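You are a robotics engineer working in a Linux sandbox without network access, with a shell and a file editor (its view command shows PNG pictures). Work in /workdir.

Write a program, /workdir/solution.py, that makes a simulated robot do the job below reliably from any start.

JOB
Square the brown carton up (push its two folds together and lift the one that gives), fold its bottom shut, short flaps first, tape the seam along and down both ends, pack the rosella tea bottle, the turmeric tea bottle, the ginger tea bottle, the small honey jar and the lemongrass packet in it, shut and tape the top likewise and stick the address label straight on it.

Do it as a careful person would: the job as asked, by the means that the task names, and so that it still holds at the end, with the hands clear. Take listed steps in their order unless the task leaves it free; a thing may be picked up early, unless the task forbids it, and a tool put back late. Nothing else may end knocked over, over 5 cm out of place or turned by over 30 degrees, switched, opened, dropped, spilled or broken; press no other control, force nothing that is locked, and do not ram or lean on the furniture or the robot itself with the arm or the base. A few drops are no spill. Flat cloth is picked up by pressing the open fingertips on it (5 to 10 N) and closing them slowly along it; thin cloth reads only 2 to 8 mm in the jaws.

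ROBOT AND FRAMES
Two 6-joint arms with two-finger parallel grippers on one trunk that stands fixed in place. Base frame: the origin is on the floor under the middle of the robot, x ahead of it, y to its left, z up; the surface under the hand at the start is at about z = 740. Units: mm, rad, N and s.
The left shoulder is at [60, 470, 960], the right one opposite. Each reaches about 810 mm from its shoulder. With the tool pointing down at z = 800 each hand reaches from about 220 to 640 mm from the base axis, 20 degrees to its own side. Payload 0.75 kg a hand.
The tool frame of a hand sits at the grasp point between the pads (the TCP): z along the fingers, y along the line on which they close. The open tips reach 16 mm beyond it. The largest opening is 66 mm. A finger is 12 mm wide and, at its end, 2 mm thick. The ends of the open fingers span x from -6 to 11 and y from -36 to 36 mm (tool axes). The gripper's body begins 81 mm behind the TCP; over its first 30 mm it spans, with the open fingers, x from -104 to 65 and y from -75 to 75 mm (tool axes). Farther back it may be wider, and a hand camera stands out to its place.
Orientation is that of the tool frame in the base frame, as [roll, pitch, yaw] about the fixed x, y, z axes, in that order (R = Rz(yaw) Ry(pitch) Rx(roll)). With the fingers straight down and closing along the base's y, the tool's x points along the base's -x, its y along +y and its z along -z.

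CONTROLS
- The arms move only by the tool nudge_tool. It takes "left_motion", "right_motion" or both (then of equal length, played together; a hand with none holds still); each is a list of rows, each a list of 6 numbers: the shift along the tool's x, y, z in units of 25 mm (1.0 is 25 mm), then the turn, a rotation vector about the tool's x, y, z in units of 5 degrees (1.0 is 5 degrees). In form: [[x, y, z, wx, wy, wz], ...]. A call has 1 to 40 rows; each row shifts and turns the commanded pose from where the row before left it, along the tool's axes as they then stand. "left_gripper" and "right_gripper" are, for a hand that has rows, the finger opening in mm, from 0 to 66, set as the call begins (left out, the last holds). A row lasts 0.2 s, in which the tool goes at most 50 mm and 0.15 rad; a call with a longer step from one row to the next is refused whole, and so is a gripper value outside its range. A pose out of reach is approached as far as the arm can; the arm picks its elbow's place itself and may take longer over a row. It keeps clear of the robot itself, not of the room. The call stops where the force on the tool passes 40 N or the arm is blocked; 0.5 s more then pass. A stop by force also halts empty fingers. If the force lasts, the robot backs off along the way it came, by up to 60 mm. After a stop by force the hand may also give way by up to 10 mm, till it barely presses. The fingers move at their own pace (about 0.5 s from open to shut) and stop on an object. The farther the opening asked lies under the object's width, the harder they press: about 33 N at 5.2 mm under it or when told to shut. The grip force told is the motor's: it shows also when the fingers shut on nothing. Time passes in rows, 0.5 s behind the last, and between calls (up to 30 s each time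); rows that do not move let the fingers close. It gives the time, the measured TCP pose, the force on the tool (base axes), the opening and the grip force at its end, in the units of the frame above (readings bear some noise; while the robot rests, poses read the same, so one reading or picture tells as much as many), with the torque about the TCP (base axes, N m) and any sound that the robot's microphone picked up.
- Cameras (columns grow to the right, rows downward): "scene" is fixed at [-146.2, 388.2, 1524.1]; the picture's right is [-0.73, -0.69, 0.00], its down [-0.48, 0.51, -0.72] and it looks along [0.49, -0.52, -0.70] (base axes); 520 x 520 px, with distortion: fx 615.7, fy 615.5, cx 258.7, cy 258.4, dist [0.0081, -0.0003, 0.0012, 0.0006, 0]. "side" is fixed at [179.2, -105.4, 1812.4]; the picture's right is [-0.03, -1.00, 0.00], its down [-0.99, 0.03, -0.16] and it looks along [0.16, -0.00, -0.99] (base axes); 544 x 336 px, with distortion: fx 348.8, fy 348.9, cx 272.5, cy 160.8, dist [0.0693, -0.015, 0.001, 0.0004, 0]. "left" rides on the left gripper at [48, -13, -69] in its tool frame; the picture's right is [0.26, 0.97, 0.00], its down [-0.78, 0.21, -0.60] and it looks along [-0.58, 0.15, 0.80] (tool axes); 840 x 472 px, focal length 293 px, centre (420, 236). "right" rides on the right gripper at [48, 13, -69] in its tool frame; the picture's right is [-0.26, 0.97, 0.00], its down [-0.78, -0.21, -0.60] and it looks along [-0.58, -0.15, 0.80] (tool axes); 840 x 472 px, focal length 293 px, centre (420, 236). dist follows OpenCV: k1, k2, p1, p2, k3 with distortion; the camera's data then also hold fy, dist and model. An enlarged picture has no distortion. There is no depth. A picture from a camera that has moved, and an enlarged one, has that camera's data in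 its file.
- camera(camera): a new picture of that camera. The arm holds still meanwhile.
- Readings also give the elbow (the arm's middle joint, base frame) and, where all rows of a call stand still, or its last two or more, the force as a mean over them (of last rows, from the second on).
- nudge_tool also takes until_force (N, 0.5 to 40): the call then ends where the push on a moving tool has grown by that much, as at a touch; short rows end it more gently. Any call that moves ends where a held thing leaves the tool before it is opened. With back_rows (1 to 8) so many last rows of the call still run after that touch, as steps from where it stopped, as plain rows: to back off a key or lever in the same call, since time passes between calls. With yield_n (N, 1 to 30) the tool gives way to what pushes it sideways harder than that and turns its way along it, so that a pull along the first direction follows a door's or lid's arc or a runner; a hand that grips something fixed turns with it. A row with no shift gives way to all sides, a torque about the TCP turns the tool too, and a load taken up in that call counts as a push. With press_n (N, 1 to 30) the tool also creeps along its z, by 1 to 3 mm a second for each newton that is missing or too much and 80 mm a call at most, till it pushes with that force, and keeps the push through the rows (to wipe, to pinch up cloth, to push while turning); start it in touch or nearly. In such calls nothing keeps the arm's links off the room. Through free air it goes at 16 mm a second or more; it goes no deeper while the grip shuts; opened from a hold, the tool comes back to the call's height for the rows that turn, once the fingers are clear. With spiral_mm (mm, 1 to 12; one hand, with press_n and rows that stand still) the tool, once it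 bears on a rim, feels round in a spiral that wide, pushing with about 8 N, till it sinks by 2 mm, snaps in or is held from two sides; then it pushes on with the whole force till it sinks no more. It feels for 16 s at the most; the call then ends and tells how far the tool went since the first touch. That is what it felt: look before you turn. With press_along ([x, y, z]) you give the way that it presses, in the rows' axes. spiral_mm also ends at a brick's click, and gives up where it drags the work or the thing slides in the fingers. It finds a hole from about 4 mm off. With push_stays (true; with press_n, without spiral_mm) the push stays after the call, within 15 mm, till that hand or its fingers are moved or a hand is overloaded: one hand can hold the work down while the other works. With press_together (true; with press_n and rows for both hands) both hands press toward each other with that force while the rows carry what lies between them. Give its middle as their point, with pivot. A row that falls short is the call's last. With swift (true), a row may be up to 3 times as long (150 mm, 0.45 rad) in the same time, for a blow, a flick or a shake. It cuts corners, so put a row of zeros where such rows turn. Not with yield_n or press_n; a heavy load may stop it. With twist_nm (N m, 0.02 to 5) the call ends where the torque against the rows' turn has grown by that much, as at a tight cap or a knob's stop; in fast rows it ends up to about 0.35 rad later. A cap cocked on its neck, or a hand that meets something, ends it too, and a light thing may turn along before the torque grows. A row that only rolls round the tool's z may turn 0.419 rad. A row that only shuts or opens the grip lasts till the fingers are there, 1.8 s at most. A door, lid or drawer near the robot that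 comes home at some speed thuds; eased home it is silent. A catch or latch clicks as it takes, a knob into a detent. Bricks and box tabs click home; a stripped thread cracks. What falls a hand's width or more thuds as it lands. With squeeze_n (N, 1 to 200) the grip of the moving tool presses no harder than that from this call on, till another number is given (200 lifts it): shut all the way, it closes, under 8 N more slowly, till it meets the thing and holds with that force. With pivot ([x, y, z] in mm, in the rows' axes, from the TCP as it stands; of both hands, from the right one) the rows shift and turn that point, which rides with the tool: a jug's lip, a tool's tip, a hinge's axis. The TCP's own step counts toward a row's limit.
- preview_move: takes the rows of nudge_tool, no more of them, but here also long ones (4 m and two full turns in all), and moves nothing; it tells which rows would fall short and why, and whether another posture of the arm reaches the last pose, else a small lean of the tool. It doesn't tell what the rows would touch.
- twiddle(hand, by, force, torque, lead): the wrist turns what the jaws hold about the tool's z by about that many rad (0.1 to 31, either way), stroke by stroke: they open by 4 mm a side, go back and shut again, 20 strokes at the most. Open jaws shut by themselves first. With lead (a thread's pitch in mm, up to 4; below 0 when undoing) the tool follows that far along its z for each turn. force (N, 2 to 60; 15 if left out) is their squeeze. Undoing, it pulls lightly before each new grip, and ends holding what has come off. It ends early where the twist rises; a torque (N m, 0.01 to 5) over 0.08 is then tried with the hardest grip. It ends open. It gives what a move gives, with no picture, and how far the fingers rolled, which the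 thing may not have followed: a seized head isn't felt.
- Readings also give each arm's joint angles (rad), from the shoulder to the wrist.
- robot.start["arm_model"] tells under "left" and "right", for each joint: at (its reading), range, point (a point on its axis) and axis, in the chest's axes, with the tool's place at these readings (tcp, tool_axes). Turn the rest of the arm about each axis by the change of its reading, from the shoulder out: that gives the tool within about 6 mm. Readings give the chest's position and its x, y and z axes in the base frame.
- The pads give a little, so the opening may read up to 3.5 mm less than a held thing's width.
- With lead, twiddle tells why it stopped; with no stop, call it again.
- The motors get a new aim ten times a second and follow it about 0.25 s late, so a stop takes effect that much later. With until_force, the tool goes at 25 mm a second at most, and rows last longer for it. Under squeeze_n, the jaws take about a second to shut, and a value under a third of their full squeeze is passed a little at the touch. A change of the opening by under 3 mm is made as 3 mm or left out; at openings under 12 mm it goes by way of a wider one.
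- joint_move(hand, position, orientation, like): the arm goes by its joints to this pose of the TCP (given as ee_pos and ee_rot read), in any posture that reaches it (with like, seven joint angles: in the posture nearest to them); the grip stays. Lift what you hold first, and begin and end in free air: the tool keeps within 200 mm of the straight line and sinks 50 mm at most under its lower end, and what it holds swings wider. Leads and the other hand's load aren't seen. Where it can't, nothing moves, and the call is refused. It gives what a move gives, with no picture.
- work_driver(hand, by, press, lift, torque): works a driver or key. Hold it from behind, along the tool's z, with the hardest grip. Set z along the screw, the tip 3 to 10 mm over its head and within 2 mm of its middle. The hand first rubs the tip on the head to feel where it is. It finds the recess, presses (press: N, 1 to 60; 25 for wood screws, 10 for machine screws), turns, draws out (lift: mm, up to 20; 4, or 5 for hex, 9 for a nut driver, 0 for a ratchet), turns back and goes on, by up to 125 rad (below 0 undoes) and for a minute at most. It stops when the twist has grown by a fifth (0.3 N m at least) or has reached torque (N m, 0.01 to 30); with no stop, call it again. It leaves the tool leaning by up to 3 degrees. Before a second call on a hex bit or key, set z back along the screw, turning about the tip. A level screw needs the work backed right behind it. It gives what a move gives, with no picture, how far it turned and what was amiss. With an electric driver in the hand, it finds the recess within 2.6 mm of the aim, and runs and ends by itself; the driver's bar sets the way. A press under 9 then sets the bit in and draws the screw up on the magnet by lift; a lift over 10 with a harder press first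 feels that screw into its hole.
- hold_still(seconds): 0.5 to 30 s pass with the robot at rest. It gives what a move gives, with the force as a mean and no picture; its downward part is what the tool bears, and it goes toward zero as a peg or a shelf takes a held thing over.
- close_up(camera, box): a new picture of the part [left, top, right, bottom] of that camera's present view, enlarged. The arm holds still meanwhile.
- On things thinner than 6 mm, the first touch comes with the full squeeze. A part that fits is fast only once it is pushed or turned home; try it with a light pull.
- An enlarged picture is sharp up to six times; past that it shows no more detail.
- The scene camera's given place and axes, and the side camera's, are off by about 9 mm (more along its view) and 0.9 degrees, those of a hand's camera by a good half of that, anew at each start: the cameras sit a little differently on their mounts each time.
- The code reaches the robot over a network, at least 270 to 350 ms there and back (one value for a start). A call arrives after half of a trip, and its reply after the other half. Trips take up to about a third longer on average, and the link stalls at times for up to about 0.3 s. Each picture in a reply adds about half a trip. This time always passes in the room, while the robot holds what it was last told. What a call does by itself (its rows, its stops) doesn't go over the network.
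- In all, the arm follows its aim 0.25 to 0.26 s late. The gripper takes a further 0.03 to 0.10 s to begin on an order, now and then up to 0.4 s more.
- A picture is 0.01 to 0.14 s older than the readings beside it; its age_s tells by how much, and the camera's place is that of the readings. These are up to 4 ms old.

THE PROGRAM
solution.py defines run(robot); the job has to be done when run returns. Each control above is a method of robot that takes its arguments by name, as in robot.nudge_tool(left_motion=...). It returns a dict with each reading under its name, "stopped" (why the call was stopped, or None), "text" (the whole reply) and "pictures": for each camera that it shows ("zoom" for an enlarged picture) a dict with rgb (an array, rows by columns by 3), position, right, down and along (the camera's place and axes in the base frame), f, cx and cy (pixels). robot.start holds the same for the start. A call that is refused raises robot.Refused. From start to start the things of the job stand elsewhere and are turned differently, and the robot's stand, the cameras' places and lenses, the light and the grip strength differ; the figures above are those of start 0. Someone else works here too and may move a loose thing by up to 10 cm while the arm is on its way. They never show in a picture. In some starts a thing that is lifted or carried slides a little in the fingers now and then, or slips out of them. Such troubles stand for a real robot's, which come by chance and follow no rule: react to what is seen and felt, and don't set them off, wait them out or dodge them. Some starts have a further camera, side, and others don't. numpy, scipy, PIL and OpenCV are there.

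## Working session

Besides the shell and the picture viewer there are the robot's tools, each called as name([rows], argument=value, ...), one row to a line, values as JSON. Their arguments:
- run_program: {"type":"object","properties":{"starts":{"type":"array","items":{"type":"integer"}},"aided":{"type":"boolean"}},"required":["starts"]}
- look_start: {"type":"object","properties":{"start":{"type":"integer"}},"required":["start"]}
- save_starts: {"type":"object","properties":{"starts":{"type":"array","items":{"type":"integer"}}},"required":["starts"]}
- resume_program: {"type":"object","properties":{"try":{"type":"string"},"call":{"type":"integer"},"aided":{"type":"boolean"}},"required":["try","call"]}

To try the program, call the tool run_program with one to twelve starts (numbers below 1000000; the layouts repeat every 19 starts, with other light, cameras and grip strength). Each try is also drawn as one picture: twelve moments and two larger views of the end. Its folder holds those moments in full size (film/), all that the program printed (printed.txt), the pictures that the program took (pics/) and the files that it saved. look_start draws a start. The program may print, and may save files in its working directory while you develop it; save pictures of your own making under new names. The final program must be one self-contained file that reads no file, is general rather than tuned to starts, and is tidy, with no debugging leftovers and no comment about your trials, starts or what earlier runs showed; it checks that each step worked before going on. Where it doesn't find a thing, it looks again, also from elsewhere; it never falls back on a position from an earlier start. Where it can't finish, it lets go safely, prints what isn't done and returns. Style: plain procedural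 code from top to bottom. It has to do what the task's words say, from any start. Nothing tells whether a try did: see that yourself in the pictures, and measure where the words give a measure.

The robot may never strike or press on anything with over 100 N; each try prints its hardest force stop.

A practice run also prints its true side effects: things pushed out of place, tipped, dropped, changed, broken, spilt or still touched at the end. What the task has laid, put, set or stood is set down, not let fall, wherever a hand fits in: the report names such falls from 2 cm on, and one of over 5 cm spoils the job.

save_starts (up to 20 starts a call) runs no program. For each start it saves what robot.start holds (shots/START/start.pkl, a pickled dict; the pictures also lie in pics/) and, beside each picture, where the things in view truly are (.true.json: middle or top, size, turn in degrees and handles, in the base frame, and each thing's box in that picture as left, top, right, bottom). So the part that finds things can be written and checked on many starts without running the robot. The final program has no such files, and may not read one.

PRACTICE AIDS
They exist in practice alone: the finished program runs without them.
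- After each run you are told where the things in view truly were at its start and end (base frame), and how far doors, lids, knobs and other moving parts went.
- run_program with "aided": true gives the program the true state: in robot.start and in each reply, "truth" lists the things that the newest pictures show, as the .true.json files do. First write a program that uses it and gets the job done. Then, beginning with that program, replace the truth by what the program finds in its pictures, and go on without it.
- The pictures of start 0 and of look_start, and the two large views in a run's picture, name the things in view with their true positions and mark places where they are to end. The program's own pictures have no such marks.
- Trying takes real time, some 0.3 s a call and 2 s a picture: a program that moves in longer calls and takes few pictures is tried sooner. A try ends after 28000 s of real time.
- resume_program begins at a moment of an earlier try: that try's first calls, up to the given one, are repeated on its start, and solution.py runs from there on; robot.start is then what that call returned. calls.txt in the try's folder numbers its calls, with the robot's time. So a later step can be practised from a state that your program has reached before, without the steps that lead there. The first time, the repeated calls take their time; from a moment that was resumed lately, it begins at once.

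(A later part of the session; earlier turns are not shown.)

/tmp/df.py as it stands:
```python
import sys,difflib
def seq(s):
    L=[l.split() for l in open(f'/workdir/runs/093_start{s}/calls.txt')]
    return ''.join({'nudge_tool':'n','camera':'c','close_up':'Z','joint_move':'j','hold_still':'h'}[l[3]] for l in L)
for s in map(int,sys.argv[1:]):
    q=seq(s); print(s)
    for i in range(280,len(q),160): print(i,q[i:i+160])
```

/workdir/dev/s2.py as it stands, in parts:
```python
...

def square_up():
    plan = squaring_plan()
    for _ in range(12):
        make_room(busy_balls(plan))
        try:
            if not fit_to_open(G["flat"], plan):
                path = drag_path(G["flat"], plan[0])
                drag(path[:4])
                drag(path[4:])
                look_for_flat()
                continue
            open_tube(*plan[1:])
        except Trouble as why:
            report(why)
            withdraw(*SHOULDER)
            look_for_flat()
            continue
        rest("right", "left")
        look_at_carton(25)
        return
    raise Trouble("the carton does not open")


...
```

```bash
cd /workdir/dev; python3 - <<'E'
import re
s=open('s2.py').read()
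i=s.index('def square_up'); print(s[i:])
E
```

```text
def square_up():
    plan = squaring_plan()
    for _ in range(12):
        make_room(busy_balls(plan))
        try:
            if not fit_to_open(G["flat"], plan):
                path = drag_path(G["flat"], plan[0])
                drag(path[:4])
                drag(path[4:])
                look_for_flat()
                continue
            open_tube(*plan[1:])
        except Trouble as why:
            report(why)
            withdraw(*SHOULDER)
            look_for_flat()
            continue
        rest("right", "left")
        look_at_carton(25)
        return
    raise Trouble("the carton does not open")


def lift_tube():
    """Pinch the upper bottom flap, turn the tube upright and set it on its top flaps at the work place."""
    B, goal = G["carton"]["B"], raised(G["work"], STILTS)
    path = standing_path(B)
    make_room(np.vstack([tube_balls(C, 0) for C in path]), 5)
    rest("right")
    go("left", pinch_pose(B, 25, 50), 36)
    mv("left", pinch_pose(B, 25), step=8)
    rel("left", [0, 0, 0], grip=0, rest=5, squeeze_n=12)
    st("pinch", ["left"]); cs()  #D
    mv("left", pinch_pose(tipped(B, 6), 19), step=3)
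    mv("left", [pinch_pose(tipped(B, a), 25 - a) for a in (10, 15, 20, 25)], step=8, grip=0, squeeze_n=200)
    st("tipped", ["left"]); spy()  #D
    if not 0.8 < gap("left") < 7:
        raise Trouble("the flap is not in the jaws")
    G["load"]["left"] = (1.1, [0, 0, 110])
    mv("left", [pinch_pose(C) for C in path], step=12, turn=0.07)
    st("carried", ["left"]); spy()  #D
    place_carton(B=goal, shear=G["carton"]["shear"] - 3)
    mv("left", pinch_pose(raised(goal, 10)), step=8)
    mv("left", pinch_pose(raised(goal, -1)), step=4)


def stand_up():
    for _ in range(4):
        try:
            lift_tube()
        except Trouble as why:
            report(why)
        G["load"]["left"] = None
        set_grip("left", 30, squeeze_n=200)
        mv("left", G["aim"]["left"] @ pose([0, 0, -55]), step=10)
        rest("left")
        look_at_carton(25, 15)
        if G["carton"]["B"][2, 2] > 0.9:
            return
    raise Trouble("the carton does not stand up")


def pivot_pose(C, back=0):
    """The left hand's shut fingertips on the axis about which the carton is turned over."""
    return C @ tip_at([78.5 + back, 0, 10], down(rad(205), rad(52)), (2, 0, 15))
```

```bash
cd /workdir/runs; python3 /tmp/df.py 107 110 | cut -c1-170; cd ../dev; sed -n '/^def look_at_carton/,/^def [a-z_]*(/p' s2.py | head -40; sed -n '/^def standing_path/,/^def [a-z_]*(/p' s2.py | head -30
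```

```text
107
280 njcjjcZZnjjjnjjnnnnnnnnnnnjjjnjcjjcZZnjnnnnnnnnnnnnnnjnnnnnnnnnnnnnnnnnjcjjcZZnjjnjjnnnnnnnnnnjjnjcjjcZZnjjjncnnnnnnZZcjjnnnnnnZZcnnnnnZZcnnnnnnnnnnnnnnnnnZZcnn
440 nnnnnnnnnnnnjjZZcnnnnnnnnjjcZZjjcjjcZZjjjjjjnjnnnnnnnnnnnnnjjjjjcjjcZZjjcjjcZZjjjjnnnnnnnjjjcjjcZZjZZccjnncnnnnnZZcnnnnnnnnnnnnnnjjZZccjjjnnncnnnnnZZcnnnnnnnnnn
600 nnnnnjcjjcZZjZZccnjncnnnnnZZcnnnnnnnnnnnnnnnjjZZccnjjjnncnnnnnZZcnnnnnnnnnnnnnnjjjcjjcZZjZZccnjjnnncnnnnnnnjjcjjcZZnjjjZZccnjjnnncnnnnnZZcnnnnnnnnnnnjjZZccnjjnn
760 ncnnnnnZZcnnnnnnnnnnnnnnnjcjjcZZjZZccnjjncnnnnnnjjcjjcZZnjjjZZccnjjncnnnnnZZcnnnnnnnnnnnjjZZccnjjnnncnnnnnZZcnnnnnnnnnnnnnnnnjcjjcZZjZZccnjncnnnnnZZcnnnnnnnnnnn
920 jjZZccnjjnnncnnnnnZZcnnnnnnnnnnnnnnnjcjjcZZnjjjnjjjnnnnnnnnnnnjjjnjcjjcZZnjnnnnnnnnnnnnnnnnjcjjcZZnjnnnnnnnnnnnnnjcjjcZZnjjnjjnnnnnnnnnnjjnjjcjjcZZnjjncnnnnnnZZ
1080 cjjnnnnnnZZcnnnnnZZcnnnnnnnnnnnnnnnnnZZcnnnnnnnnnnnnjjZZcnnnnnnnnjjcZZjjcjjcZZjZZccnjjjnnnnnnnnnnnnnjcZZnnjnnnnnnnnnnnnnnnjjnjjcjjcZZj
110
280 jcZZnjnnnnnnnnnnnjnnnnnnnnnnnnnnnnnjcjjcZZnjnnnnnnnnnnnnnnjcjjcZZnjjnjjnnnnnnnnnnjjnjcjjcZZnjjjncnnnnnnZZcjjnnnnnnZZcnnnnnnnZZcnnnnnnnnnnnnnnnnnZZcnnnnnnnnnnnnj
440 jZZcnnnnnnnnjjcZZjjcjjcZZjjjjnjjnnnnnnnnnnnnnjjjjjcjjcZZjjcjjcZZjjjjnnnnnnnjjjcjjcZZjZZccjnncnnnnnZZcnnnnnnnnnnnnnnjjZZccjjjjncnnnnnZZcnnnnnnnnnnnnnnnnnjcjjcZZj
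600 ZZccnjjncnnnnnZZcnnnnnnnnnnnnnjjZZccnjjncnnnnnnnjjcjjcZZnjjjZZccnjjjnncnnnnnZZcnnnnnnnnnnnnnnjcjjcZZjZZccnjjncnnnnnZZcnnnnnnnnnnjjZZccnjjnnncnnnnnZZcnnnnnnnnnnn
760 nnnnjcjjcZZjZZccnjncnnnnnZZcnnnnnnnnnnnjjZZccnjjjncnnnnnZZcnnnnnnnnnnnnnnnjcjjcZZjZZccnjjncnnnnnZZcnnnnnnnnnnnnnnnnjjZZccnjjnncnnnnnZZcnnnnnnnnnnnnnnnjcjjcZZnjj
920 jnjjjnnnnnnnnnnnjjjnjcjjcZZnjnnnnnnnnnnnnjnnnnnnnnnnnnnnnnnnnjcjjcZZnjjnjjnnnnnnnnnnjjnjjcjjcZZnjjncnnnnnnZZcjjnnnnnnZZcnnnnnZZcnnnnnnnnnnnnnnnnnZZcnnnnnnnnnnnn
1080 jjZZcnnnnnnnnjjcZZjjcjjcZZjZZccnjjnnnnnnnnnnnjcZZnnjnnnnnnnnnnnnnnnjjnjjcjjcZZj
def look_at_carton(span, flap_span=0, out=85):
    """Measure the opened carton anew, in ever wider searches if it is not where it should be; returns the views."""
    views, believed, best = views_from_above((1, -1), out), dict(G["carton"]), (0, None)
    keep("carton", views)  #D
    near = [(span, (0, 0, 0), 0), (45, (0, 0, 0), 0), (45, (0, 0, 0), -14), (60, (0, 0, 22), 0), (60, (0, 0, -22), 0), (100, (0, 0, 0), 0)]
    far = [(50, (x, y, turn), 0) for turn in (0, 25, -25, 50, -50, 75, -75) for x in (0, 70, -70) for y in (0, 70, -70)]
    for k, (search, shift, shear) in enumerate(near + far):
        if best[0] > (0.45 if k < len(near) else 0.36):
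            break
        place_carton(**dict(believed, B=nudged(believed["B"], shift), shear=believed["shear"] + shear))
        score = fit_carton(views, search, flap_span)
        if score > best[0] + 0.01:
            best = score, dict(G["carton"])
            audit_carton(f"carton {score:.2f}")  #D
    place_carton(**best[1] if best[0] > 0.33 else believed)
    if best[0] <= 0.33:
        raise Trouble("the carton is not seen in the shape that it should have")
    if k > len(near):
        fit_carton(views, 25, flap_span)
    return views


def square_up():
def standing_path(B):
    """The tube's frames from tipped up to standing at the work place, with the most room that the left arm's reach allows."""
    middle, best = pose([0, 0, -WALLS / 2]), (-1000, None)
    first, last, yaw = tipped(B, 25) @ middle, raised(G["work"], STILTS) @ middle, math.atan2(-B[0, 1], B[1, 1])
    for lift, late in itertools.product((0, 75), (1, 2, 4, 0.5)):
        path = []
        for s in np.linspace(0, 1, 13)[1:]:
            tip = rad(25 + 65 * min(1, s * 1.2))
            C = pose(blend(first, last, s)[:3, 3], Rz(yaw + (heading_of(G["work"]) - yaw) * s ** late) @ Ry(tip - math.pi / 2))
            C[2, 3] = TABLE + 141.5 * math.sin(tip) + 78.5 * math.cos(tip) + 18 + lift * min(1, 4 * s, 4 - 4 * s)
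            wrist = at(pinch_pose(C @ inv(middle)), [0, 0, -HAND]) - SHOULDER["left"]
            C[:2, 3] -= unit(wrist[:2]) * max(0, np.linalg.norm(wrist[:2]) - math.sqrt(594 ** 2 - wrist[2] ** 2))
            path.append(C @ inv(middle))
        room = min(distance(np.vstack([tube_balls(C, 0) for C in path]), fixtures()), room_for("left", [pinch_pose(C) for C in path], 4, fixtures()))
        best = max(best, (min(room, 25) - lift / 15, path), key=lambda b: b[0])
    note("standing room", round(best[0], 1))  #D
    return best[1]


def squaring_plan():
```

```bash
cd /workdir/dev; ./final.py; mkdir -p bak103; cp lib.py cam.py cal.py see.py room.py find.py s[0-9].py bak103/; cp ../solution.py bak103/solution_final.py; grep -n "#D\|spy\|note(\|truth\|open(" ../solution.py | head; wc -l ../solution.py; df -h /workdir | tail -1
```

```text
unused: []
find_flat undefined set() unused {'x'}
pinned undefined set() unused {'x'}
hand_over_spots undefined set() unused {'found'}
2587 lines, longest 153
959:def in_the_open(points):
970:    found = [T for _, T in spots_of(views, kind, xs, ys, 8) if in_the_open(T[:3, 3])][:number]
975:        for _, T in places(filled(views, points, carton_panels()), points, [((0, 0), size[:2] - r, r)], yaws, number, in_the_open(points)):
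1498:    path = [] if fit_to_open(F, plan) else drag_path(F, F0)
1505:def fit_to_open(F, plan):
1638:            if not fit_to_open(G["flat"], plan):
2587 ../solution.py
/dev/vda        252G   12G   70G  14% /
```

run_program(starts=[112,113,114,115,116,117,118,119,120,121,122,123])

```text
start 112: the program ran to its end; ended at 2134 s after 1091 calls; force stops 0; side effects: none; picture: runs/103_start112/film.png
truly, at the start (base frame, mm): brown carton middle [336.0, -263.0, 742.0], turned -84.0 degrees; rosella tea bottle middle [276.0, -86.0, 795.0], turned -95.0 degrees; brown carton inside top [276.0, -270.0, 818.0], turned -84.0 degrees; turmeric tea bottle middle [338.0, -82.0, 795.0], turned -69.0 degrees; ginger tea bottle middle [443.0, 211.0, 795.0], turned 154.0 degrees; small honey jar middle [336.0, 137.0, 772.0], turned 136.0 degrees; lemongrass packet middle [389.0, 43.0, 770.0], turned -93.0 degrees; address label middle [509.0, 12.0, 815.0], turned -78.0 degrees; brown carton left wall middle [332.0, -228.0, 748.0], turned to 2.0 degrees (shut 90.0, open 0.0); label feeder middle [534.0, 17.0, 777.0], turned -78.0 degrees; brown carton left top flap middle [431.0, -217.0, 748.0], turned to 0.0 degrees (shut 90.0, open 0.0); brown carton back wall middle [352.0, -412.0, 751.0], turned to 178.0 degrees (shut 90.0, open 0.0); brown carton front top flap middle [439.0, -252.0, 742.0], turned to 0.0 degrees (shut 90.0, open 0.0); brown carton back top flap middle [455.0, -401.0, 751.0], turned to 0.0 degrees (shut 90.0, open 0.0); brown carton left bottom flap middle [232.0, -239.0, 748.0], turned to 0.0 degrees (shut 90.0, open 0.0); brown carton front bottom flap middle [232.0, -274.0, 742.0], turned to 0.0 degrees (shut 90.0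, open 0.0)
truly, at the end (base frame, mm): brown carton middle [318.0, -233.0, 807.0], turned 157.0 degrees; rosella tea bottle middle [332.0, -158.0, 799.0], turned -20.0 degrees; brown carton inside top [347.0, -162.0, 748.0], turned 157.0 degrees; turmeric tea bottle middle [351.0, -104.0, 799.0], turned -93.0 degrees; ginger tea bottle middle [336.0, -206.0, 799.0], turned -7.0 degrees; small honey jar middle [377.0, -141.0, 778.0], turned 115.0 degrees; lemongrass packet middle [300.0, -112.0, 777.0], turned 66.0 degrees; address label middle [331.0, -190.0, 875.0], turned -112.0 degrees; brown carton front top flap middle [332.0, -198.0, 873.0], turned to 90.3 degrees (shut 90.0, open 0.0); brown carton left top flap middle [413.0, -191.0, 866.0], turned to 94.4 degrees (shut 90.0, open 0.0); blue tape gun middle [462.0, -598.0, 769.0], turned 32.0 degrees; brown carton left wall middle [449.0, -204.0, 807.0], turned to 88.4 degrees (shut 90.0, open 0.0); brown carton back top flap middle [359.0, -125.0, 873.0], turned to 90.3 degrees (shut 90.0, open 0.0); brown carton right top flap middle [278.0, -132.0, 869.0], turned to 90.1 degrees (shut 90.0, open 0.0); brown carton front bottom flap middle [332.0, -198.0, 742.0], turned to 90.0 degrees (shut 90.0, open 0.0); brown carton left bottom flap middle [413.0, -191.0, 745.0], turned to 89.7 degrees (shut 90.0, open 0.0)
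truly, parts that move: brown carton left wall turns from 90 (shut) to 0 (open) degrees: 2 at the start, 2 to 135 on the way, 88.4 at the end; brown carton left top flap turns from 90 (shut) to 0 (open) degrees: 0 at the start, 0 to 166.3 on the way, 94.4 at the end; brown carton back wall turns from 90 (shut) to 0 (open) degrees: 178 at the start, 45 to 178 on the way, 91.6 at the end; brown carton front top flap turns from 90 (shut) to 0 (open) degrees: 0 at the start, -68.3 to 90.5 on the way, 90.3 at the end; brown carton back top flap turns from 90 (shut) to 0 (open) degrees: 0 at the start, -74.7 to 90.4 on the way, 90.3 at the end; brown carton left bottom flap turns from 90 (shut) to 0 (open) degrees: 0 at the start, 0 to 161.7 on the way, 89.7 at the end; brown carton front bottom flap turns from 90 (shut) to 0 (open) degrees: 0 at the start, -2.2 to 90.4 on the way, 90 at the end; brown carton back bottom flap turns from 90 (shut) to 0 (open) degrees: 0 at the start, -9.5 to 90.5 on the way, 90 at the end
The carton is packed, taped and labelled.

start 113: the program ran to its end; ended at 2250 s after 1268 calls; force stops 1, the hardest at 40 N; side effects: none; picture: runs/103_start113/film.png
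truly, at the start (base frame, mm): brown carton middle [477.0, -272.0, 742.0], turned -73.0 degrees; rosella tea bottle middle [288.0, -73.0, 795.0], turned 166.0 degrees; brown carton inside top [420.0, -289.0, 818.0], turned -73.0 degrees; turmeric tea bottle middle [270.0, 60.0, 795.0], turned -88.0 degrees; ginger tea bottle middle [342.0, 184.0, 795.0], turned 179.0 degrees; small honey jar middle [399.0, -2.0, 772.0], turned -82.0 degrees; lemongrass packet middle [426.0, 113.0, 770.0], turned -149.0 degrees; address label middle [567.0, -10.0, 815.0], turned -77.0 degrees; brown carton back bottom flap middle [421.0, -445.0, 751.0], turned to 0.0 degrees (shut 90.0, open 0.0); brown carton front bottom flap middle [377.0, -302.0, 742.0], turned to 0.0 degrees (shut 90.0, open 0.0); brown carton back wall middle [520.0, -415.0, 751.0], turned to 178.0 degrees (shut 90.0, open 0.0); brown carton left bottom flap middle [371.0, -267.0, 748.0], turned to 0.0 degrees (shut 90.0, open 0.0); brown carton left wall middle [467.0, -238.0, 748.0], turned to 2.0 degrees (shut 90.0, open 0.0); brown carton back top flap middle [620.0, -385.0, 751.0], turned to 0.0 degrees (shut 90.0, open 0.0); brown carton front top flap middle [576.0, -241.0, 742.0], turned to 0.0 degrees (shut 90.0, open 0.0); brown carton left top flap middle [562.0, -209.0, 748.0], turned to 0.0 degrees (shut 90.0, open 0.0)
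truly, at the end (base frame, mm): brown carton middle [320.0, -236.0, 807.0], turned 157.0 degrees; rosella tea bottle middle [579.0, 227.0, 795.0], turned 166.0 degrees; brown carton inside top [349.0, -165.0, 748.0], turned 157.0 degrees; turmeric tea bottle middle [368.0, 351.0, 795.0], turned -85.0 degrees; ginger tea bottle middle [475.0, 349.0, 795.0], turned 179.0 degrees; small honey jar middle [290.0, -18.0, 772.0], turned -84.0 degrees; lemongrass packet middle [596.0, 349.0, 770.0], turned -150.0 degrees; address label middle [567.0, -10.0, 815.0], turned -77.0 degrees; brown carton front top flap middle [312.0, -255.0, 905.0], turned to -33.0 degrees (shut 90.0, open 0.0); brown carton left top flap middle [450.0, -207.0, 907.0], turned to 0.0 degrees (shut 90.0, open 0.0); blue tape gun middle [435.0, -618.0, 769.0], turned 8.0 degrees; brown carton left wall middle [450.0, -207.0, 807.0], turned to 87.5 degrees (shut 90.0, open 0.0); brown carton right top flap middle [243.0, -121.0, 907.0], turned to 0.0 degrees (shut 90.0, open 0.0); brown carton back top flap middle [382.0, -70.0, 903.0], turned to -37.5 degrees (shut 90.0, open 0.0); brown carton front bottom flap middle [334.0, -201.0, 742.0], turned to 90.2 degrees (shut 90.0, open 0.0); brown carton left bottom flap middle [414.0, -194.0, 746.0], turned to 90.1 degrees (shut 90.0, open 0.0)
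truly, parts that move: brown carton back bottom flap turns from 90 (shut) to 0 (open) degrees: 0 at the start, -10.4 to 90.4 on the way, 90.3 at the end; brown carton front bottom flap turns from 90 (shut) to 0 (open) degrees: 0 at the start, -2.6 to 90.4 on the way, 90.2 at the end; brown carton back wall turns from 90 (shut) to 0 (open) degrees: 178 at the start, 45.1 to 178 on the way, 92.5 at the end; brown carton left bottom flap turns from 90 (shut) to 0 (open) degrees: 0 at the start, 0 to 161.9 on the way, 90.1 at the end; brown carton left wall turns from 90 (shut) to 0 (open) degrees: 2 at the start, 2 to 134.9 on the way, 87.5 at the end; brown carton back top flap turns from 90 (shut) to 0 (open) degrees: 0 at the start, -76 to 1.5 on the way, -37.5 at the end; brown carton front top flap turns from 90 (shut) to 0 (open) degrees: 0 at the start, -68.4 to 1.3 on the way, -33 at the end; brown carton left top flap turns from 90 (shut) to 0 (open) degrees: 0 at the start, 0 to 0 on the way, 0 at the end
Looking again, because a move was stopped (stopped in row 6 (left hand): the held thing left the tool; the commanded pose is now the measured one).
Looking again, because the jar is not where it was.
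Looking again, because a move was stopped (stopped in row 4 (left hand): the held thing left the tool; the commanded pose is now the measured one).
Stopped because the goods cannot all be packed. Not done: packing, folding the top, taping the top, sticking the label on.

start 114: the program ran to its end; ended at 2161 s after 1141 calls; force stops 0; side effects: none; picture: runs/103_start114/film.png
truly, at the start (base frame, mm): brown carton middle [363.0, -175.0, 742.0], turned -90.0 degrees; rosella tea bottle middle [433.0, 181.0, 795.0], turned -143.0 degrees; brown carton inside top [303.0, -175.0, 818.0], turned -90.0 degrees; turmeric tea bottle middle [262.0, -6.0, 795.0], turned -8.0 degrees; ginger tea bottle middle [250.0, 204.0, 795.0], turned -158.0 degrees; small honey jar middle [338.0, 15.0, 772.0], turned -98.0 degrees; lemongrass packet middle [336.0, 215.0, 770.0], turned 102.0 degrees; address label middle [478.0, 75.0, 815.0], turned -90.0 degrees; brown carton left wall middle [363.0, -140.0, 748.0], turned to 2.0 degrees (shut 90.0, open 0.0); brown carton left top flap middle [463.0, -140.0, 748.0], turned to 0.0 degrees (shut 90.0, open 0.0); brown carton front top flap middle [467.0, -175.0, 742.0], turned to 0.0 degrees (shut 90.0, open 0.0); brown carton left bottom flap middle [263.0, -140.0, 748.0], turned to 0.0 degrees (shut 90.0, open 0.0); label feeder middle [504.0, 75.0, 777.0], turned -90.0 degrees; brown carton front bottom flap middle [259.0, -175.0, 742.0], turned to 0.0 degrees (shut 90.0, open 0.0); brown carton back wall middle [363.0, -325.0, 751.0], turned to 178.0 degrees (shut 90.0, open 0.0); brown carton back top flap middle [467.0, -325.0, 751.0], turned to 0.0 degrees (shut 90.0, open 0.0)
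truly, at the end (base frame, mm): brown carton middle [312.0, -243.0, 807.0], turned 155.0 degrees; rosella tea bottle middle [352.0, -120.0, 799.0], turned -130.0 degrees; brown carton inside top [345.0, -173.0, 748.0], turned 155.0 degrees; turmeric tea bottle middle [325.0, -222.0, 799.0], turned -172.0 degrees; ginger tea bottle middle [336.0, -173.0, 799.0], turned -179.0 degrees; small honey jar middle [379.0, -157.0, 778.0], turned -116.0 degrees; lemongrass packet middle [298.0, -128.0, 777.0], turned 64.0 degrees; address label middle [329.0, -204.0, 875.0], turned -116.0 degrees; brown carton front top flap middle [329.0, -208.0, 873.0], turned to 90.3 degrees (shut 90.0, open 0.0); brown carton left top flap middle [410.0, -204.0, 866.0], turned to 94.6 degrees (shut 90.0, open 0.0); blue tape gun middle [363.0, -567.0, 769.0], turned 11.0 degrees; brown carton left wall middle [445.0, -220.0, 807.0], turned to 89.0 degrees (shut 90.0, open 0.0); brown carton back top flap middle [359.0, -137.0, 873.0], turned to 90.3 degrees (shut 90.0, open 0.0); brown carton right top flap middle [277.0, -141.0, 869.0], turned to 90.3 degrees (shut 90.0, open 0.0); brown carton front bottom flap middle [329.0, -208.0, 742.0], turned to 90.0 degrees (shut 90.0, open 0.0); brown carton left bottom flap middle [410.0, -204.0, 745.0], turned to 89.7 degrees (shut 90.0, open 0.0)
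truly, parts that move: brown carton left wall turns from 90 (shut) to 0 (open) degrees: 2 at the start, 2 to 135 on the way, 89 at the end; brown carton left top flap turns from 90 (shut) to 0 (open) degrees: 0 at the start, 0 to 164.7 on the way, 94.6 at the end; brown carton front top flap turns from 90 (shut) to 0 (open) degrees: 0 at the start, -69.6 to 90.5 on the way, 90.3 at the end; brown carton left bottom flap turns from 90 (shut) to 0 (open) degrees: 0 at the start, 0 to 160.8 on the way, 89.7 at the end; brown carton front bottom flap turns from 90 (shut) to 0 (open) degrees: 0 at the start, 0 to 90.4 on the way, 90 at the end; brown carton back wall turns from 90 (shut) to 0 (open) degrees: 178 at the start, 45 to 178 on the way, 91 at the end; brown carton back top flap turns from 90 (shut) to 0 (open) degrees: 0 at the start, -75.9 to 90.5 on the way, 90.3 at the end; brown carton back bottom flap turns from 90 (shut) to 0 (open) degrees: 0 at the start, -8.7 to 90.4 on the way, 90 at the end
The carton is packed, taped and labelled.

start 115: the program ran to its end; ended at 1832 s after 990 calls; force stops 0; side effects: order honey was dropped, not set down; small honey jar was let fall 9 cm into its place; picture: runs/103_start115/film.png
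truly, at the start (base frame, mm): brown carton middle [514.0, -147.0, 742.0], turned -90.0 degrees; rosella tea bottle middle [373.0, 212.0, 795.0], turned 42.0 degrees; brown carton inside top [454.0, -147.0, 818.0], turned -90.0 degrees; turmeric tea bottle middle [348.0, 60.0, 795.0], turned -10.0 degrees; ginger tea bottle middle [414.0, 282.0, 795.0], turned 37.0 degrees; small honey jar middle [532.0, 16.0, 772.0], turned 161.0 degrees; lemongrass packet middle [429.0, 115.0, 770.0], turned 114.0 degrees; address label middle [578.0, 125.0, 815.0], turned -90.0 degrees; brown carton left bottom flap middle [414.0, -112.0, 748.0], turned to 0.0 degrees (shut 90.0, open 0.0); brown carton front bottom flap middle [410.0, -147.0, 742.0], turned to 0.0 degrees (shut 90.0, open 0.0); brown carton back bottom flap middle [411.0, -297.0, 751.0], turned to 0.0 degrees (shut 90.0, open 0.0); brown carton left wall middle [514.0, -111.0, 748.0], turned to 2.0 degrees (shut 90.0, open 0.0); brown carton right bottom flap middle [416.0, -332.0, 744.0], turned to -0.0 degrees (shut 90.0, open 0.0); brown carton back wall middle [515.0, -296.0, 751.0], turned to 178.0 degrees (shut 90.0, open 0.0); brown carton right wall middle [516.0, -332.0, 744.0], turned to 2.0 degrees (shut 90.0, open 0.0); brown carton left top flap middle [614.0, -111.0, 748.0], turned to 0.0 degrees (shut 90.0, open 0.0)
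truly, at the end (base frame, mm): brown carton middle [342.0, -231.0, 807.0], turned 158.0 degrees; rosella tea bottle middle [373.0, 212.0, 795.0], turned 42.0 degrees; brown carton inside top [371.0, -160.0, 748.0], turned 158.0 degrees; turmeric tea bottle middle [322.0, 386.0, 795.0], turned -10.0 degrees; ginger tea bottle middle [414.0, 282.0, 795.0], turned 37.0 degrees; small honey jar middle [371.0, 49.0, 765.0], turned -135.0 degrees; lemongrass packet middle [594.0, 380.0, 770.0], turned 114.0 degrees; address label middle [578.0, 125.0, 815.0], turned -90.0 degrees; brown carton front top flap middle [334.0, -251.0, 905.0], turned to -33.1 degrees (shut 90.0, open 0.0); brown carton left top flap middle [471.0, -201.0, 907.0], turned to 0.0 degrees (shut 90.0, open 0.0); blue tape gun middle [464.0, -521.0, 769.0], turned 11.0 degrees; brown carton left wall middle [471.0, -201.0, 807.0], turned to 87.4 degrees (shut 90.0, open 0.0); brown carton right top flap middle [264.0, -117.0, 907.0], turned to -0.0 degrees (shut 90.0, open 0.0); brown carton back top flap middle [402.0, -66.0, 904.0], turned to -36.1 degrees (shut 90.0, open 0.0); brown carton front bottom flap middle [356.0, -196.0, 742.0], turned to 90.2 degrees (shut 90.0, open 0.0); brown carton left bottom flap middle [435.0, -188.0, 746.0], turned to 90.5 degrees (shut 90.0, open 0.0)
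truly, parts that move: brown carton left bottom flap turns from 90 (shut) to 0 (open) degrees: 0 at the start, 0 to 163.5 on the way, 90.5 at the end; brown carton front bottom flap turns from 90 (shut) to 0 (open) degrees: 0 at the start, 0 to 90.4 on the way, 90.2 at the end; brown carton back bottom flap turns from 90 (shut) to 0 (open) degrees: 0 at the start, -9.8 to 90.5 on the way, 90.4 at the end; brown carton left wall turns from 90 (shut) to 0 (open) degrees: 2 at the start, 2 to 135 on the way, 87.4 at the end; brown carton right bottom flap turns from 90 (shut) to 0 (open) degrees: -0 at the start, -0 to 167.6 on the way, 92.5 at the end; brown carton back wall turns from 90 (shut) to 0 (open) degrees: 178 at the start, 45 to 178 on the way, 92.6 at the end; brown carton right wall turns from 90 (shut) to 0 (open) degrees: 2 at the start, 2 to 135 on the way, 87.4 at the end; brown carton left top flap turns from 90 (shut) to 0 (open) degrees: 0 at the start, 0 to 0 on the way, 0 at the end
Looking again, because a move was stopped (stopped in row 5 (right hand): the held thing left the tool; the commanded pose is now the measured one).
Looking again, because the jar is not where it was.
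Looking again, because the jar is not where it was.
Looking again, because the jar is not where it was.
Looking again, because the jar is not where it was.
Looking again, because the jar is not where it was.
Looking again, because the jar is not where it was.
Looking again, because the jar is not where it was.
Looking again, because the jar is not where it was.
Looking again, because the jar is not where it was.
Looking again, because the jar is not where it was.
Looking again, because the jar is not where it was.
Looking again, because the jar is not where it was.
Looking again, because the jar is not where it was.
Looking again, because the jar is not where it was.
Looking again, because the jar is not where it was.
Stopped because the goods cannot be stood aside. Not done: packing, folding the top, taping the top, sticking the label on.

start 116: the program ran to its end; ended at 2166 s after 1169 calls; force stops 0; side effects: none; picture: runs/103_start116/film.png
truly, at the start (base frame, mm): brown carton middle [413.0, -225.0, 742.0], turned -90.0 degrees; rosella tea bottle middle [325.0, 134.0, 795.0], turned -125.0 degrees; brown carton inside top [353.0, -225.0, 818.0], turned -90.0 degrees; turmeric tea bottle middle [366.0, -50.0, 795.0], turned 175.0 degrees; ginger tea bottle middle [323.0, 33.0, 795.0], turned -106.0 degrees; small honey jar middle [443.0, -49.0, 772.0], turned 48.0 degrees; lemongrass packet middle [414.0, 103.0, 770.0], turned -32.0 degrees; address label middle [528.0, 25.0, 815.0], turned -90.0 degrees; brown carton left bottom flap middle [313.0, -190.0, 748.0], turned to 0.0 degrees (shut 90.0, open 0.0); brown carton front bottom flap middle [309.0, -225.0, 742.0], turned to 0.0 degrees (shut 90.0, open 0.0); brown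 carton left wall middle [413.0, -190.0, 748.0], turned to 2.0 degrees (shut 90.0, open 0.0); brown carton back bottom flap middle [309.0, -375.0, 751.0], turned to 0.0 degrees (shut 90.0, open 0.0); brown carton back wall middle [413.0, -375.0, 751.0], turned to 178.0 degrees (shut 90.0, open 0.0); brown carton right bottom flap middle [313.0, -410.0, 744.0], turned to -0.0 degrees (shut 90.0, open 0.0); brown carton right wall middle [413.0, -410.0, 744.0], turned to 2.0 degrees (shut 90.0, open 0.0); label feeder middle [554.0, 25.0, 777.0], turned -90.0 degrees
truly, at the end (base frame, mm): brown carton middle [315.0, -237.0, 807.0], turned 152.0 degrees; rosella tea bottle middle [360.0, -120.0, 799.0], turned -129.0 degrees; brown carton inside top [351.0, -169.0, 748.0], turned 152.0 degrees; turmeric tea bottle middle [340.0, -168.0, 799.0], turned 48.0 degrees; ginger tea bottle middle [336.0, -216.0, 799.0], turned 85.0 degrees; small honey jar middle [385.0, -157.0, 778.0], turned -16.0 degrees; lemongrass packet middle [312.0, -120.0, 777.0], turned 65.0 degrees; address label middle [333.0, -199.0, 875.0], turned -120.0 degrees; brown carton front top flap middle [333.0, -203.0, 873.0], turned to 90.3 degrees (shut 90.0, open 0.0); brown carton left top flap middle [415.0, -204.0, 864.0], turned to 97.2 degrees (shut 90.0, open 0.0); brown carton left wall middle [448.0, -221.0, 807.0], turned to 88.8 degrees (shut 90.0, open 0.0); blue tape gun middle [415.0, -616.0, 769.0], turned 11.0 degrees; brown carton back top flap middle [367.0, -134.0, 873.0], turned to 90.3 degrees (shut 90.0, open 0.0); brown carton right top flap middle [285.0, -133.0, 869.0], turned to 90.2 degrees (shut 90.0, open 0.0); brown carton front bottom flap middle [333.0, -203.0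, 742.0], turned to 90.0 degrees (shut 90.0, open 0.0); brown carton left bottom flap middle [414.0, -204.0, 745.0], turned to 89.7 degrees (shut 90.0, open 0.0)
truly, parts that move: brown carton left bottom flap turns from 90 (shut) to 0 (open) degrees: 0 at the start, 0 to 164.1 on the way, 89.7 at the end; brown carton front bottom flap turns from 90 (shut) to 0 (open) degrees: 0 at the start, 0 to 90.4 on the way, 90 at the end; brown carton left wall turns from 90 (shut) to 0 (open) degrees: 2 at the start, 2 to 135 on the way, 88.8 at the end; brown carton back bottom flap turns from 90 (shut) to 0 (open) degrees: 0 at the start, -7.7 to 90.5 on the way, 90 at the end; brown carton back wall turns from 90 (shut) to 0 (open) degrees: 178 at the start, 45 to 178 on the way, 91.2 at the end; brown carton right bottom flap turns from 90 (shut) to 0 (open) degrees: -0 at the start, -0 to 163.6 on the way, 89.7 at the end; brown carton right wall turns from 90 (shut) to 0 (open) degrees: 2 at the start, 2 to 135 on the way, 88.8 at the end; brown carton left top flap turns from 90 (shut) to 0 (open) degrees: 0 at the start, 0 to 166.4 on the way, 97.2 at the end
Looking again, because the blade does not cut the tape.
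Looking again, because a flap does not give.
The carton is packed, taped and labelled.

start 117: the program ran to its end; ended at 2015 s after 1046 calls; force stops 0; side effects: none; picture: runs/103_start117/film.png
truly, at the start (base frame, mm): brown carton middle [349.0, -175.0, 742.0], turned -75.0 degrees; rosella tea bottle middle [310.0, 1.0, 795.0], turned 140.0 degrees; brown carton inside top [291.0, -190.0, 818.0], turned -75.0 degrees; turmeric tea bottle middle [402.0, 162.0, 795.0], turned 49.0 degrees; ginger tea bottle middle [344.0, 283.0, 795.0], turned -18.0 degrees; small honey jar middle [407.0, 50.0, 772.0], turned -82.0 degrees; lemongrass packet middle [466.0, 251.0, 770.0], turned 174.0 degrees; address label middle [572.0, 131.0, 815.0], turned -82.0 degrees; brown carton left wall middle [340.0, -141.0, 748.0], turned to 2.0 degrees (shut 90.0, open 0.0); brown carton left bottom flap middle [243.0, -167.0, 748.0], turned to 0.0 degrees (shut 90.0, open 0.0); brown carton left top flap middle [436.0, -114.0, 748.0], turned to 0.0 degrees (shut 90.0, open 0.0); brown carton front bottom flap middle [249.0, -202.0, 742.0], turned to 0.0 degrees (shut 90.0, open 0.0); brown carton front top flap middle [449.0, -147.0, 742.0], turned to 0.0 degrees (shut 90.0, open 0.0); brown carton back wall middle [388.0, -319.0, 751.0], turned to 178.0 degrees (shut 90.0, open 0.0); label feeder middle [598.0, 135.0, 777.0], turned -82.0 degrees; brown carton back bottom flap middle [288.0, -347.0, 751.0], turned to 0.0 degrees (shut 90.0, open 0.0)
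truly, at the end (base frame, mm): brown carton middle [313.0, -242.0, 807.0], turned 154.0 degrees; rosella tea bottle middle [353.0, -125.0, 799.0], turned 138.0 degrees; brown carton inside top [346.0, -173.0, 748.0], turned 154.0 degrees; turmeric tea bottle middle [333.0, -172.0, 799.0], turned -58.0 degrees; ginger tea bottle middle [334.0, -220.0, 799.0], turned -180.0 degrees; small honey jar middle [380.0, -162.0, 779.0], turned -158.0 degrees; lemongrass packet middle [299.0, -123.0, 777.0], turned -117.0 degrees; address label middle [328.0, -211.0, 875.0], turned -117.0 degrees; brown carton front top flap middle [329.0, -208.0, 873.0], turned to 90.4 degrees (shut 90.0, open 0.0); brown carton left top flap middle [410.0, -205.0, 865.0], turned to 96.7 degrees (shut 90.0, open 0.0); blue tape gun middle [461.0, -560.0, 769.0], turned 26.0 degrees; brown carton left wall middle [445.0, -221.0, 807.0], turned to 88.1 degrees (shut 90.0, open 0.0); brown carton back top flap middle [359.0, -136.0, 873.0], turned to 90.3 degrees (shut 90.0, open 0.0); brown carton right top flap middle [278.0, -139.0, 869.0], turned to 90.7 degrees (shut 90.0, open 0.0); brown carton front bottom flap middle [329.0, -208.0, 742.0], turned to 90.0 degrees (shut 90.0, open 0.0); brown carton left bottom flap middle [410.0, -205.0, 745.0], turned to 89.7 degrees (shut 90.0, open 0.0)
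truly, parts that move: brown carton left wall turns from 90 (shut) to 0 (open) degrees: 2 at the start, 2 to 135 on the way, 88.1 at the end; brown carton left bottom flap turns from 90 (shut) to 0 (open) degrees: 0 at the start, 0 to 163.2 on the way, 89.7 at the end; brown carton left top flap turns from 90 (shut) to 0 (open) degrees: 0 at the start, 0 to 167.7 on the way, 96.7 at the end; brown carton front bottom flap turns from 90 (shut) to 0 (open) degrees: 0 at the start, 0 to 90.4 on the way, 90 at the end; brown carton front top flap turns from 90 (shut) to 0 (open) degrees: 0 at the start, -71.5 to 90.6 on the way, 90.4 at the end; brown carton back wall turns from 90 (shut) to 0 (open) degrees: 178 at the start, 45 to 178 on the way, 91.9 at the end; brown carton back bottom flap turns from 90 (shut) to 0 (open) degrees: 0 at the start, -8.8 to 90.5 on the way, 90 at the end; brown carton right wall turns from 90 (shut) to 0 (open) degrees: 2 at the start, 2 to 135 on the way, 88.1 at the end
The carton is packed, taped and labelled.

start 118: the program ran to its end; ended at 2538 s after 1326 calls; force stops 0; side effects: none; picture: runs/103_start118/film.png
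truly, at the start (base frame, mm): brown carton middle [307.0, -240.0, 742.0], turned -79.0 degrees; rosella tea bottle middle [242.0, -38.0, 795.0], turned -93.0 degrees; brown carton inside top [249.0, -251.0, 818.0], turned -79.0 degrees; turmeric tea bottle middle [342.0, -54.0, 795.0], turned 116.0 degrees; ginger tea bottle middle [240.0, 22.0, 795.0], turned -80.0 degrees; small honey jar middle [380.0, 49.0, 772.0], turned 95.0 degrees; lemongrass packet middle [361.0, 185.0, 770.0], turned -157.0 degrees; address label middle [511.0, -7.0, 815.0], turned -122.0 degrees; label feeder middle [533.0, -21.0, 777.0], turned -122.0 degrees; brown carton back wall middle [335.0, -387.0, 751.0], turned to 178.0 degrees (shut 90.0, open 0.0); brown carton left wall middle [301.0, -205.0, 748.0], turned to 2.0 degrees (shut 90.0, open 0.0); brown carton back top flap middle [437.0, -368.0, 751.0], turned to 0.0 degrees (shut 90.0, open 0.0); brown carton left top flap middle [399.0, -187.0, 748.0], turned to 0.0 degrees (shut 90.0, open 0.0); brown carton left bottom flap middle [203.0, -224.0, 748.0], turned to 0.0 degrees (shut 90.0, open 0.0); brown carton back bottom flap middle [233.0, -406.0, 751.0], turned to 0.0 degrees (shut 90.0, open 0.0); brown carton front top flap middle [409.0, -221.0, 742.0], turned to 0.0 degrees (shut 90.0, open 0.0)
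truly, at the end (base frame, mm): brown carton middle [321.0, -235.0, 807.0], turned 156.0 degrees; rosella tea bottle middle [340.0, -211.0, 799.0], turned 92.0 degrees; brown carton inside top [353.0, -165.0, 748.0], turned 156.0 degrees; turmeric tea bottle middle [338.0, -163.0, 799.0], turned -172.0 degrees; ginger tea bottle middle [361.0, -113.0, 799.0], turned -99.0 degrees; small honey jar middle [387.0, -149.0, 778.0], turned -69.0 degrees; lemongrass packet middle [308.0, -117.0, 777.0], turned -115.0 degrees; address label middle [340.0, -196.0, 875.0], turned -116.0 degrees; brown carton front top flap middle [337.0, -200.0, 873.0], turned to 90.4 degrees (shut 90.0, open 0.0); brown carton left top flap middle [419.0, -195.0, 865.0], turned to 96.6 degrees (shut 90.0, open 0.0); brown carton left wall middle [454.0, -210.0, 807.0], turned to 89.0 degrees (shut 90.0, open 0.0); blue tape gun middle [401.0, -638.0, 769.0], turned 24.0 degrees; brown carton back top flap middle [366.0, -128.0, 873.0], turned to 90.4 degrees (shut 90.0, open 0.0); brown carton right top flap middle [285.0, -133.0, 868.0], turned to 91.3 degrees (shut 90.0, open 0.0); brown carton front bottom flap middle [337.0, -200.0, 742.0], turned to 90.0 degrees (shut 90.0, open 0.0); brown carton left bottom flap middle [419.0, -195.0, 745.0], turned to 89.7 degrees (shut 90.0, open 0.0)
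truly, parts that move: brown carton back wall turns from 90 (shut) to 0 (open) degrees: 178 at the start, 45 to 178 on the way, 91 at the end; brown carton left wall turns from 90 (shut) to 0 (open) degrees: 2 at the start, 2 to 135 on the way, 89 at the end; brown carton back top flap turns from 90 (shut) to 0 (open) degrees: 0 at the start, -76.4 to 90.5 on the way, 90.4 at the end; brown carton left top flap turns from 90 (shut) to 0 (open) degrees: 0 at the start, 0 to 168.2 on the way, 96.6 at the end; brown carton left bottom flap turns from 90 (shut) to 0 (open) degrees: 0 at the start, 0 to 161.1 on the way, 89.7 at the end; brown carton back bottom flap turns from 90 (shut) to 0 (open) degrees: 0 at the start, -10.2 to 90.5 on the way, 90 at the end; brown carton front top flap turns from 90 (shut) to 0 (open) degrees: 0 at the start, -67.5 to 90.6 on the way, 90.4 at the end; brown carton front bottom flap turns from 90 (shut) to 0 (open) degrees: 0 at the start, -3 to 90.4 on the way, 90 at the end
Looking again, because the jar is not where it was.
Looking again, because a move was stopped (stopped in row 5 (left hand): the held thing left the tool; the commanded pose is now the measured one).
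Looking again, because a move was stopped (stopped in row 6 (right hand): the held thing left the tool; the commanded pose is now the measured one).
Looking again, because the tape gun does not follow the carton.
The carton is packed, taped and labelled.

start 119: the program ran to its end; ended at 2160 s after 1126 calls; force stops 0; side effects: none; picture: runs/103_start119/film.png
truly, at the start (base frame, mm): brown carton middle [303.0, -240.0, 742.0], turned -93.0 degrees; rosella tea bottle middle [306.0, 74.0, 795.0], turned 113.0 degrees; brown carton inside top [244.0, -237.0, 818.0], turned -93.0 degrees; turmeric tea bottle middle [214.0, 20.0, 795.0], turned 29.0 degrees; ginger tea bottle middle [246.0, 174.0, 795.0], turned 57.0 degrees; small honey jar middle [311.0, -2.0, 772.0], turned 112.0 degrees; lemongrass packet middle [370.0, 187.0, 770.0], turned 152.0 degrees; address label middle [446.0, -7.0, 815.0], turned -108.0 degrees; label feeder middle [470.0, -15.0, 777.0], turned -108.0 degrees; brown carton left wall middle [305.0, -205.0, 748.0], turned to 2.0 degrees (shut 90.0, open 0.0); brown carton left bottom flap middle [205.0, -200.0, 748.0], turned to 0.0 degrees (shut 90.0, open 0.0); brown carton left top flap middle [405.0, -210.0, 748.0], turned to 0.0 degrees (shut 90.0, open 0.0); brown carton front bottom flap middle [199.0, -235.0, 742.0], turned to 0.0 degrees (shut 90.0, open 0.0); brown carton front top flap middle [407.0, -245.0, 742.0], turned to 0.0 degrees (shut 90.0, open 0.0); brown carton back wall middle [296.0, -390.0, 751.0], turned to 178.0 degrees (shut 90.0, open 0.0); brown carton back bottom flap middle [192.0, -385.0, 751.0], turned to 0.0 degrees (shut 90.0, open 0.0)
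truly, at the end (base frame, mm): brown carton middle [320.0, -235.0, 807.0], turned 158.0 degrees; rosella tea bottle middle [337.0, -217.0, 799.0], turned -51.0 degrees; brown carton inside top [349.0, -164.0, 748.0], turned 158.0 degrees; turmeric tea bottle middle [352.0, -111.0, 799.0], turned 82.0 degrees; ginger tea bottle middle [331.0, -167.0, 799.0], turned 41.0 degrees; small honey jar middle [381.0, -149.0, 778.0], turned 87.0 degrees; lemongrass packet middle [299.0, -119.0, 777.0], turned 66.0 degrees; address label middle [329.0, -195.0, 875.0], turned -112.0 degrees; brown carton front top flap middle [334.0, -200.0, 873.0], turned to 90.3 degrees (shut 90.0, open 0.0); brown carton left top flap middle [415.0, -193.0, 866.0], turned to 95.4 degrees (shut 90.0, open 0.0); blue tape gun middle [399.0, -612.0, 769.0], turned -2.0 degrees; brown carton left wall middle [451.0, -206.0, 807.0], turned to 88.3 degrees (shut 90.0, open 0.0); brown carton back top flap middle [360.0, -127.0, 873.0], turned to 90.3 degrees (shut 90.0, open 0.0); brown carton right top flap middle [280.0, -134.0, 869.0], turned to 90.2 degrees (shut 90.0, open 0.0); brown carton front bottom flap middle [334.0, -200.0, 742.0], turned to 90.0 degrees (shut 90.0, open 0.0); brown carton left bottom flap middle [415.0, -192.0, 745.0], turned to 89.7 degrees (shut 90.0, open 0.0)
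truly, parts that move: brown carton left wall turns from 90 (shut) to 0 (open) degrees: 2 at the start, 2 to 135 on the way, 88.3 at the end; brown carton left bottom flap turns from 90 (shut) to 0 (open) degrees: 0 at the start, 0 to 153.9 on the way, 89.7 at the end; brown carton left top flap turns from 90 (shut) to 0 (open) degrees: 0 at the start, 0 to 166.2 on the way, 95.4 at the end; brown carton front bottom flap turns from 90 (shut) to 0 (open) degrees: 0 at the start, 0 to 90.5 on the way, 90 at the end; brown carton front top flap turns from 90 (shut) to 0 (open) degrees: 0 at the start, -65.6 to 90.5 on the way, 90.3 at the end; brown carton back wall turns from 90 (shut) to 0 (open) degrees: 178 at the start, 45 to 178 on the way, 91.7 at the end; brown carton back bottom flap turns from 90 (shut) to 0 (open) degrees: 0 at the start, -8.9 to 90.5 on the way, 90 at the end; brown carton back top flap turns from 90 (shut) to 0 (open) degrees: 0 at the start, -74.7 to 90.4 on the way, 90.3 at the end
The carton is packed, taped and labelled.

start 120: the program ran to its end; ended at 2067 s after 1086 calls; force stops 0; side effects: none; picture: runs/103_start120/film.png
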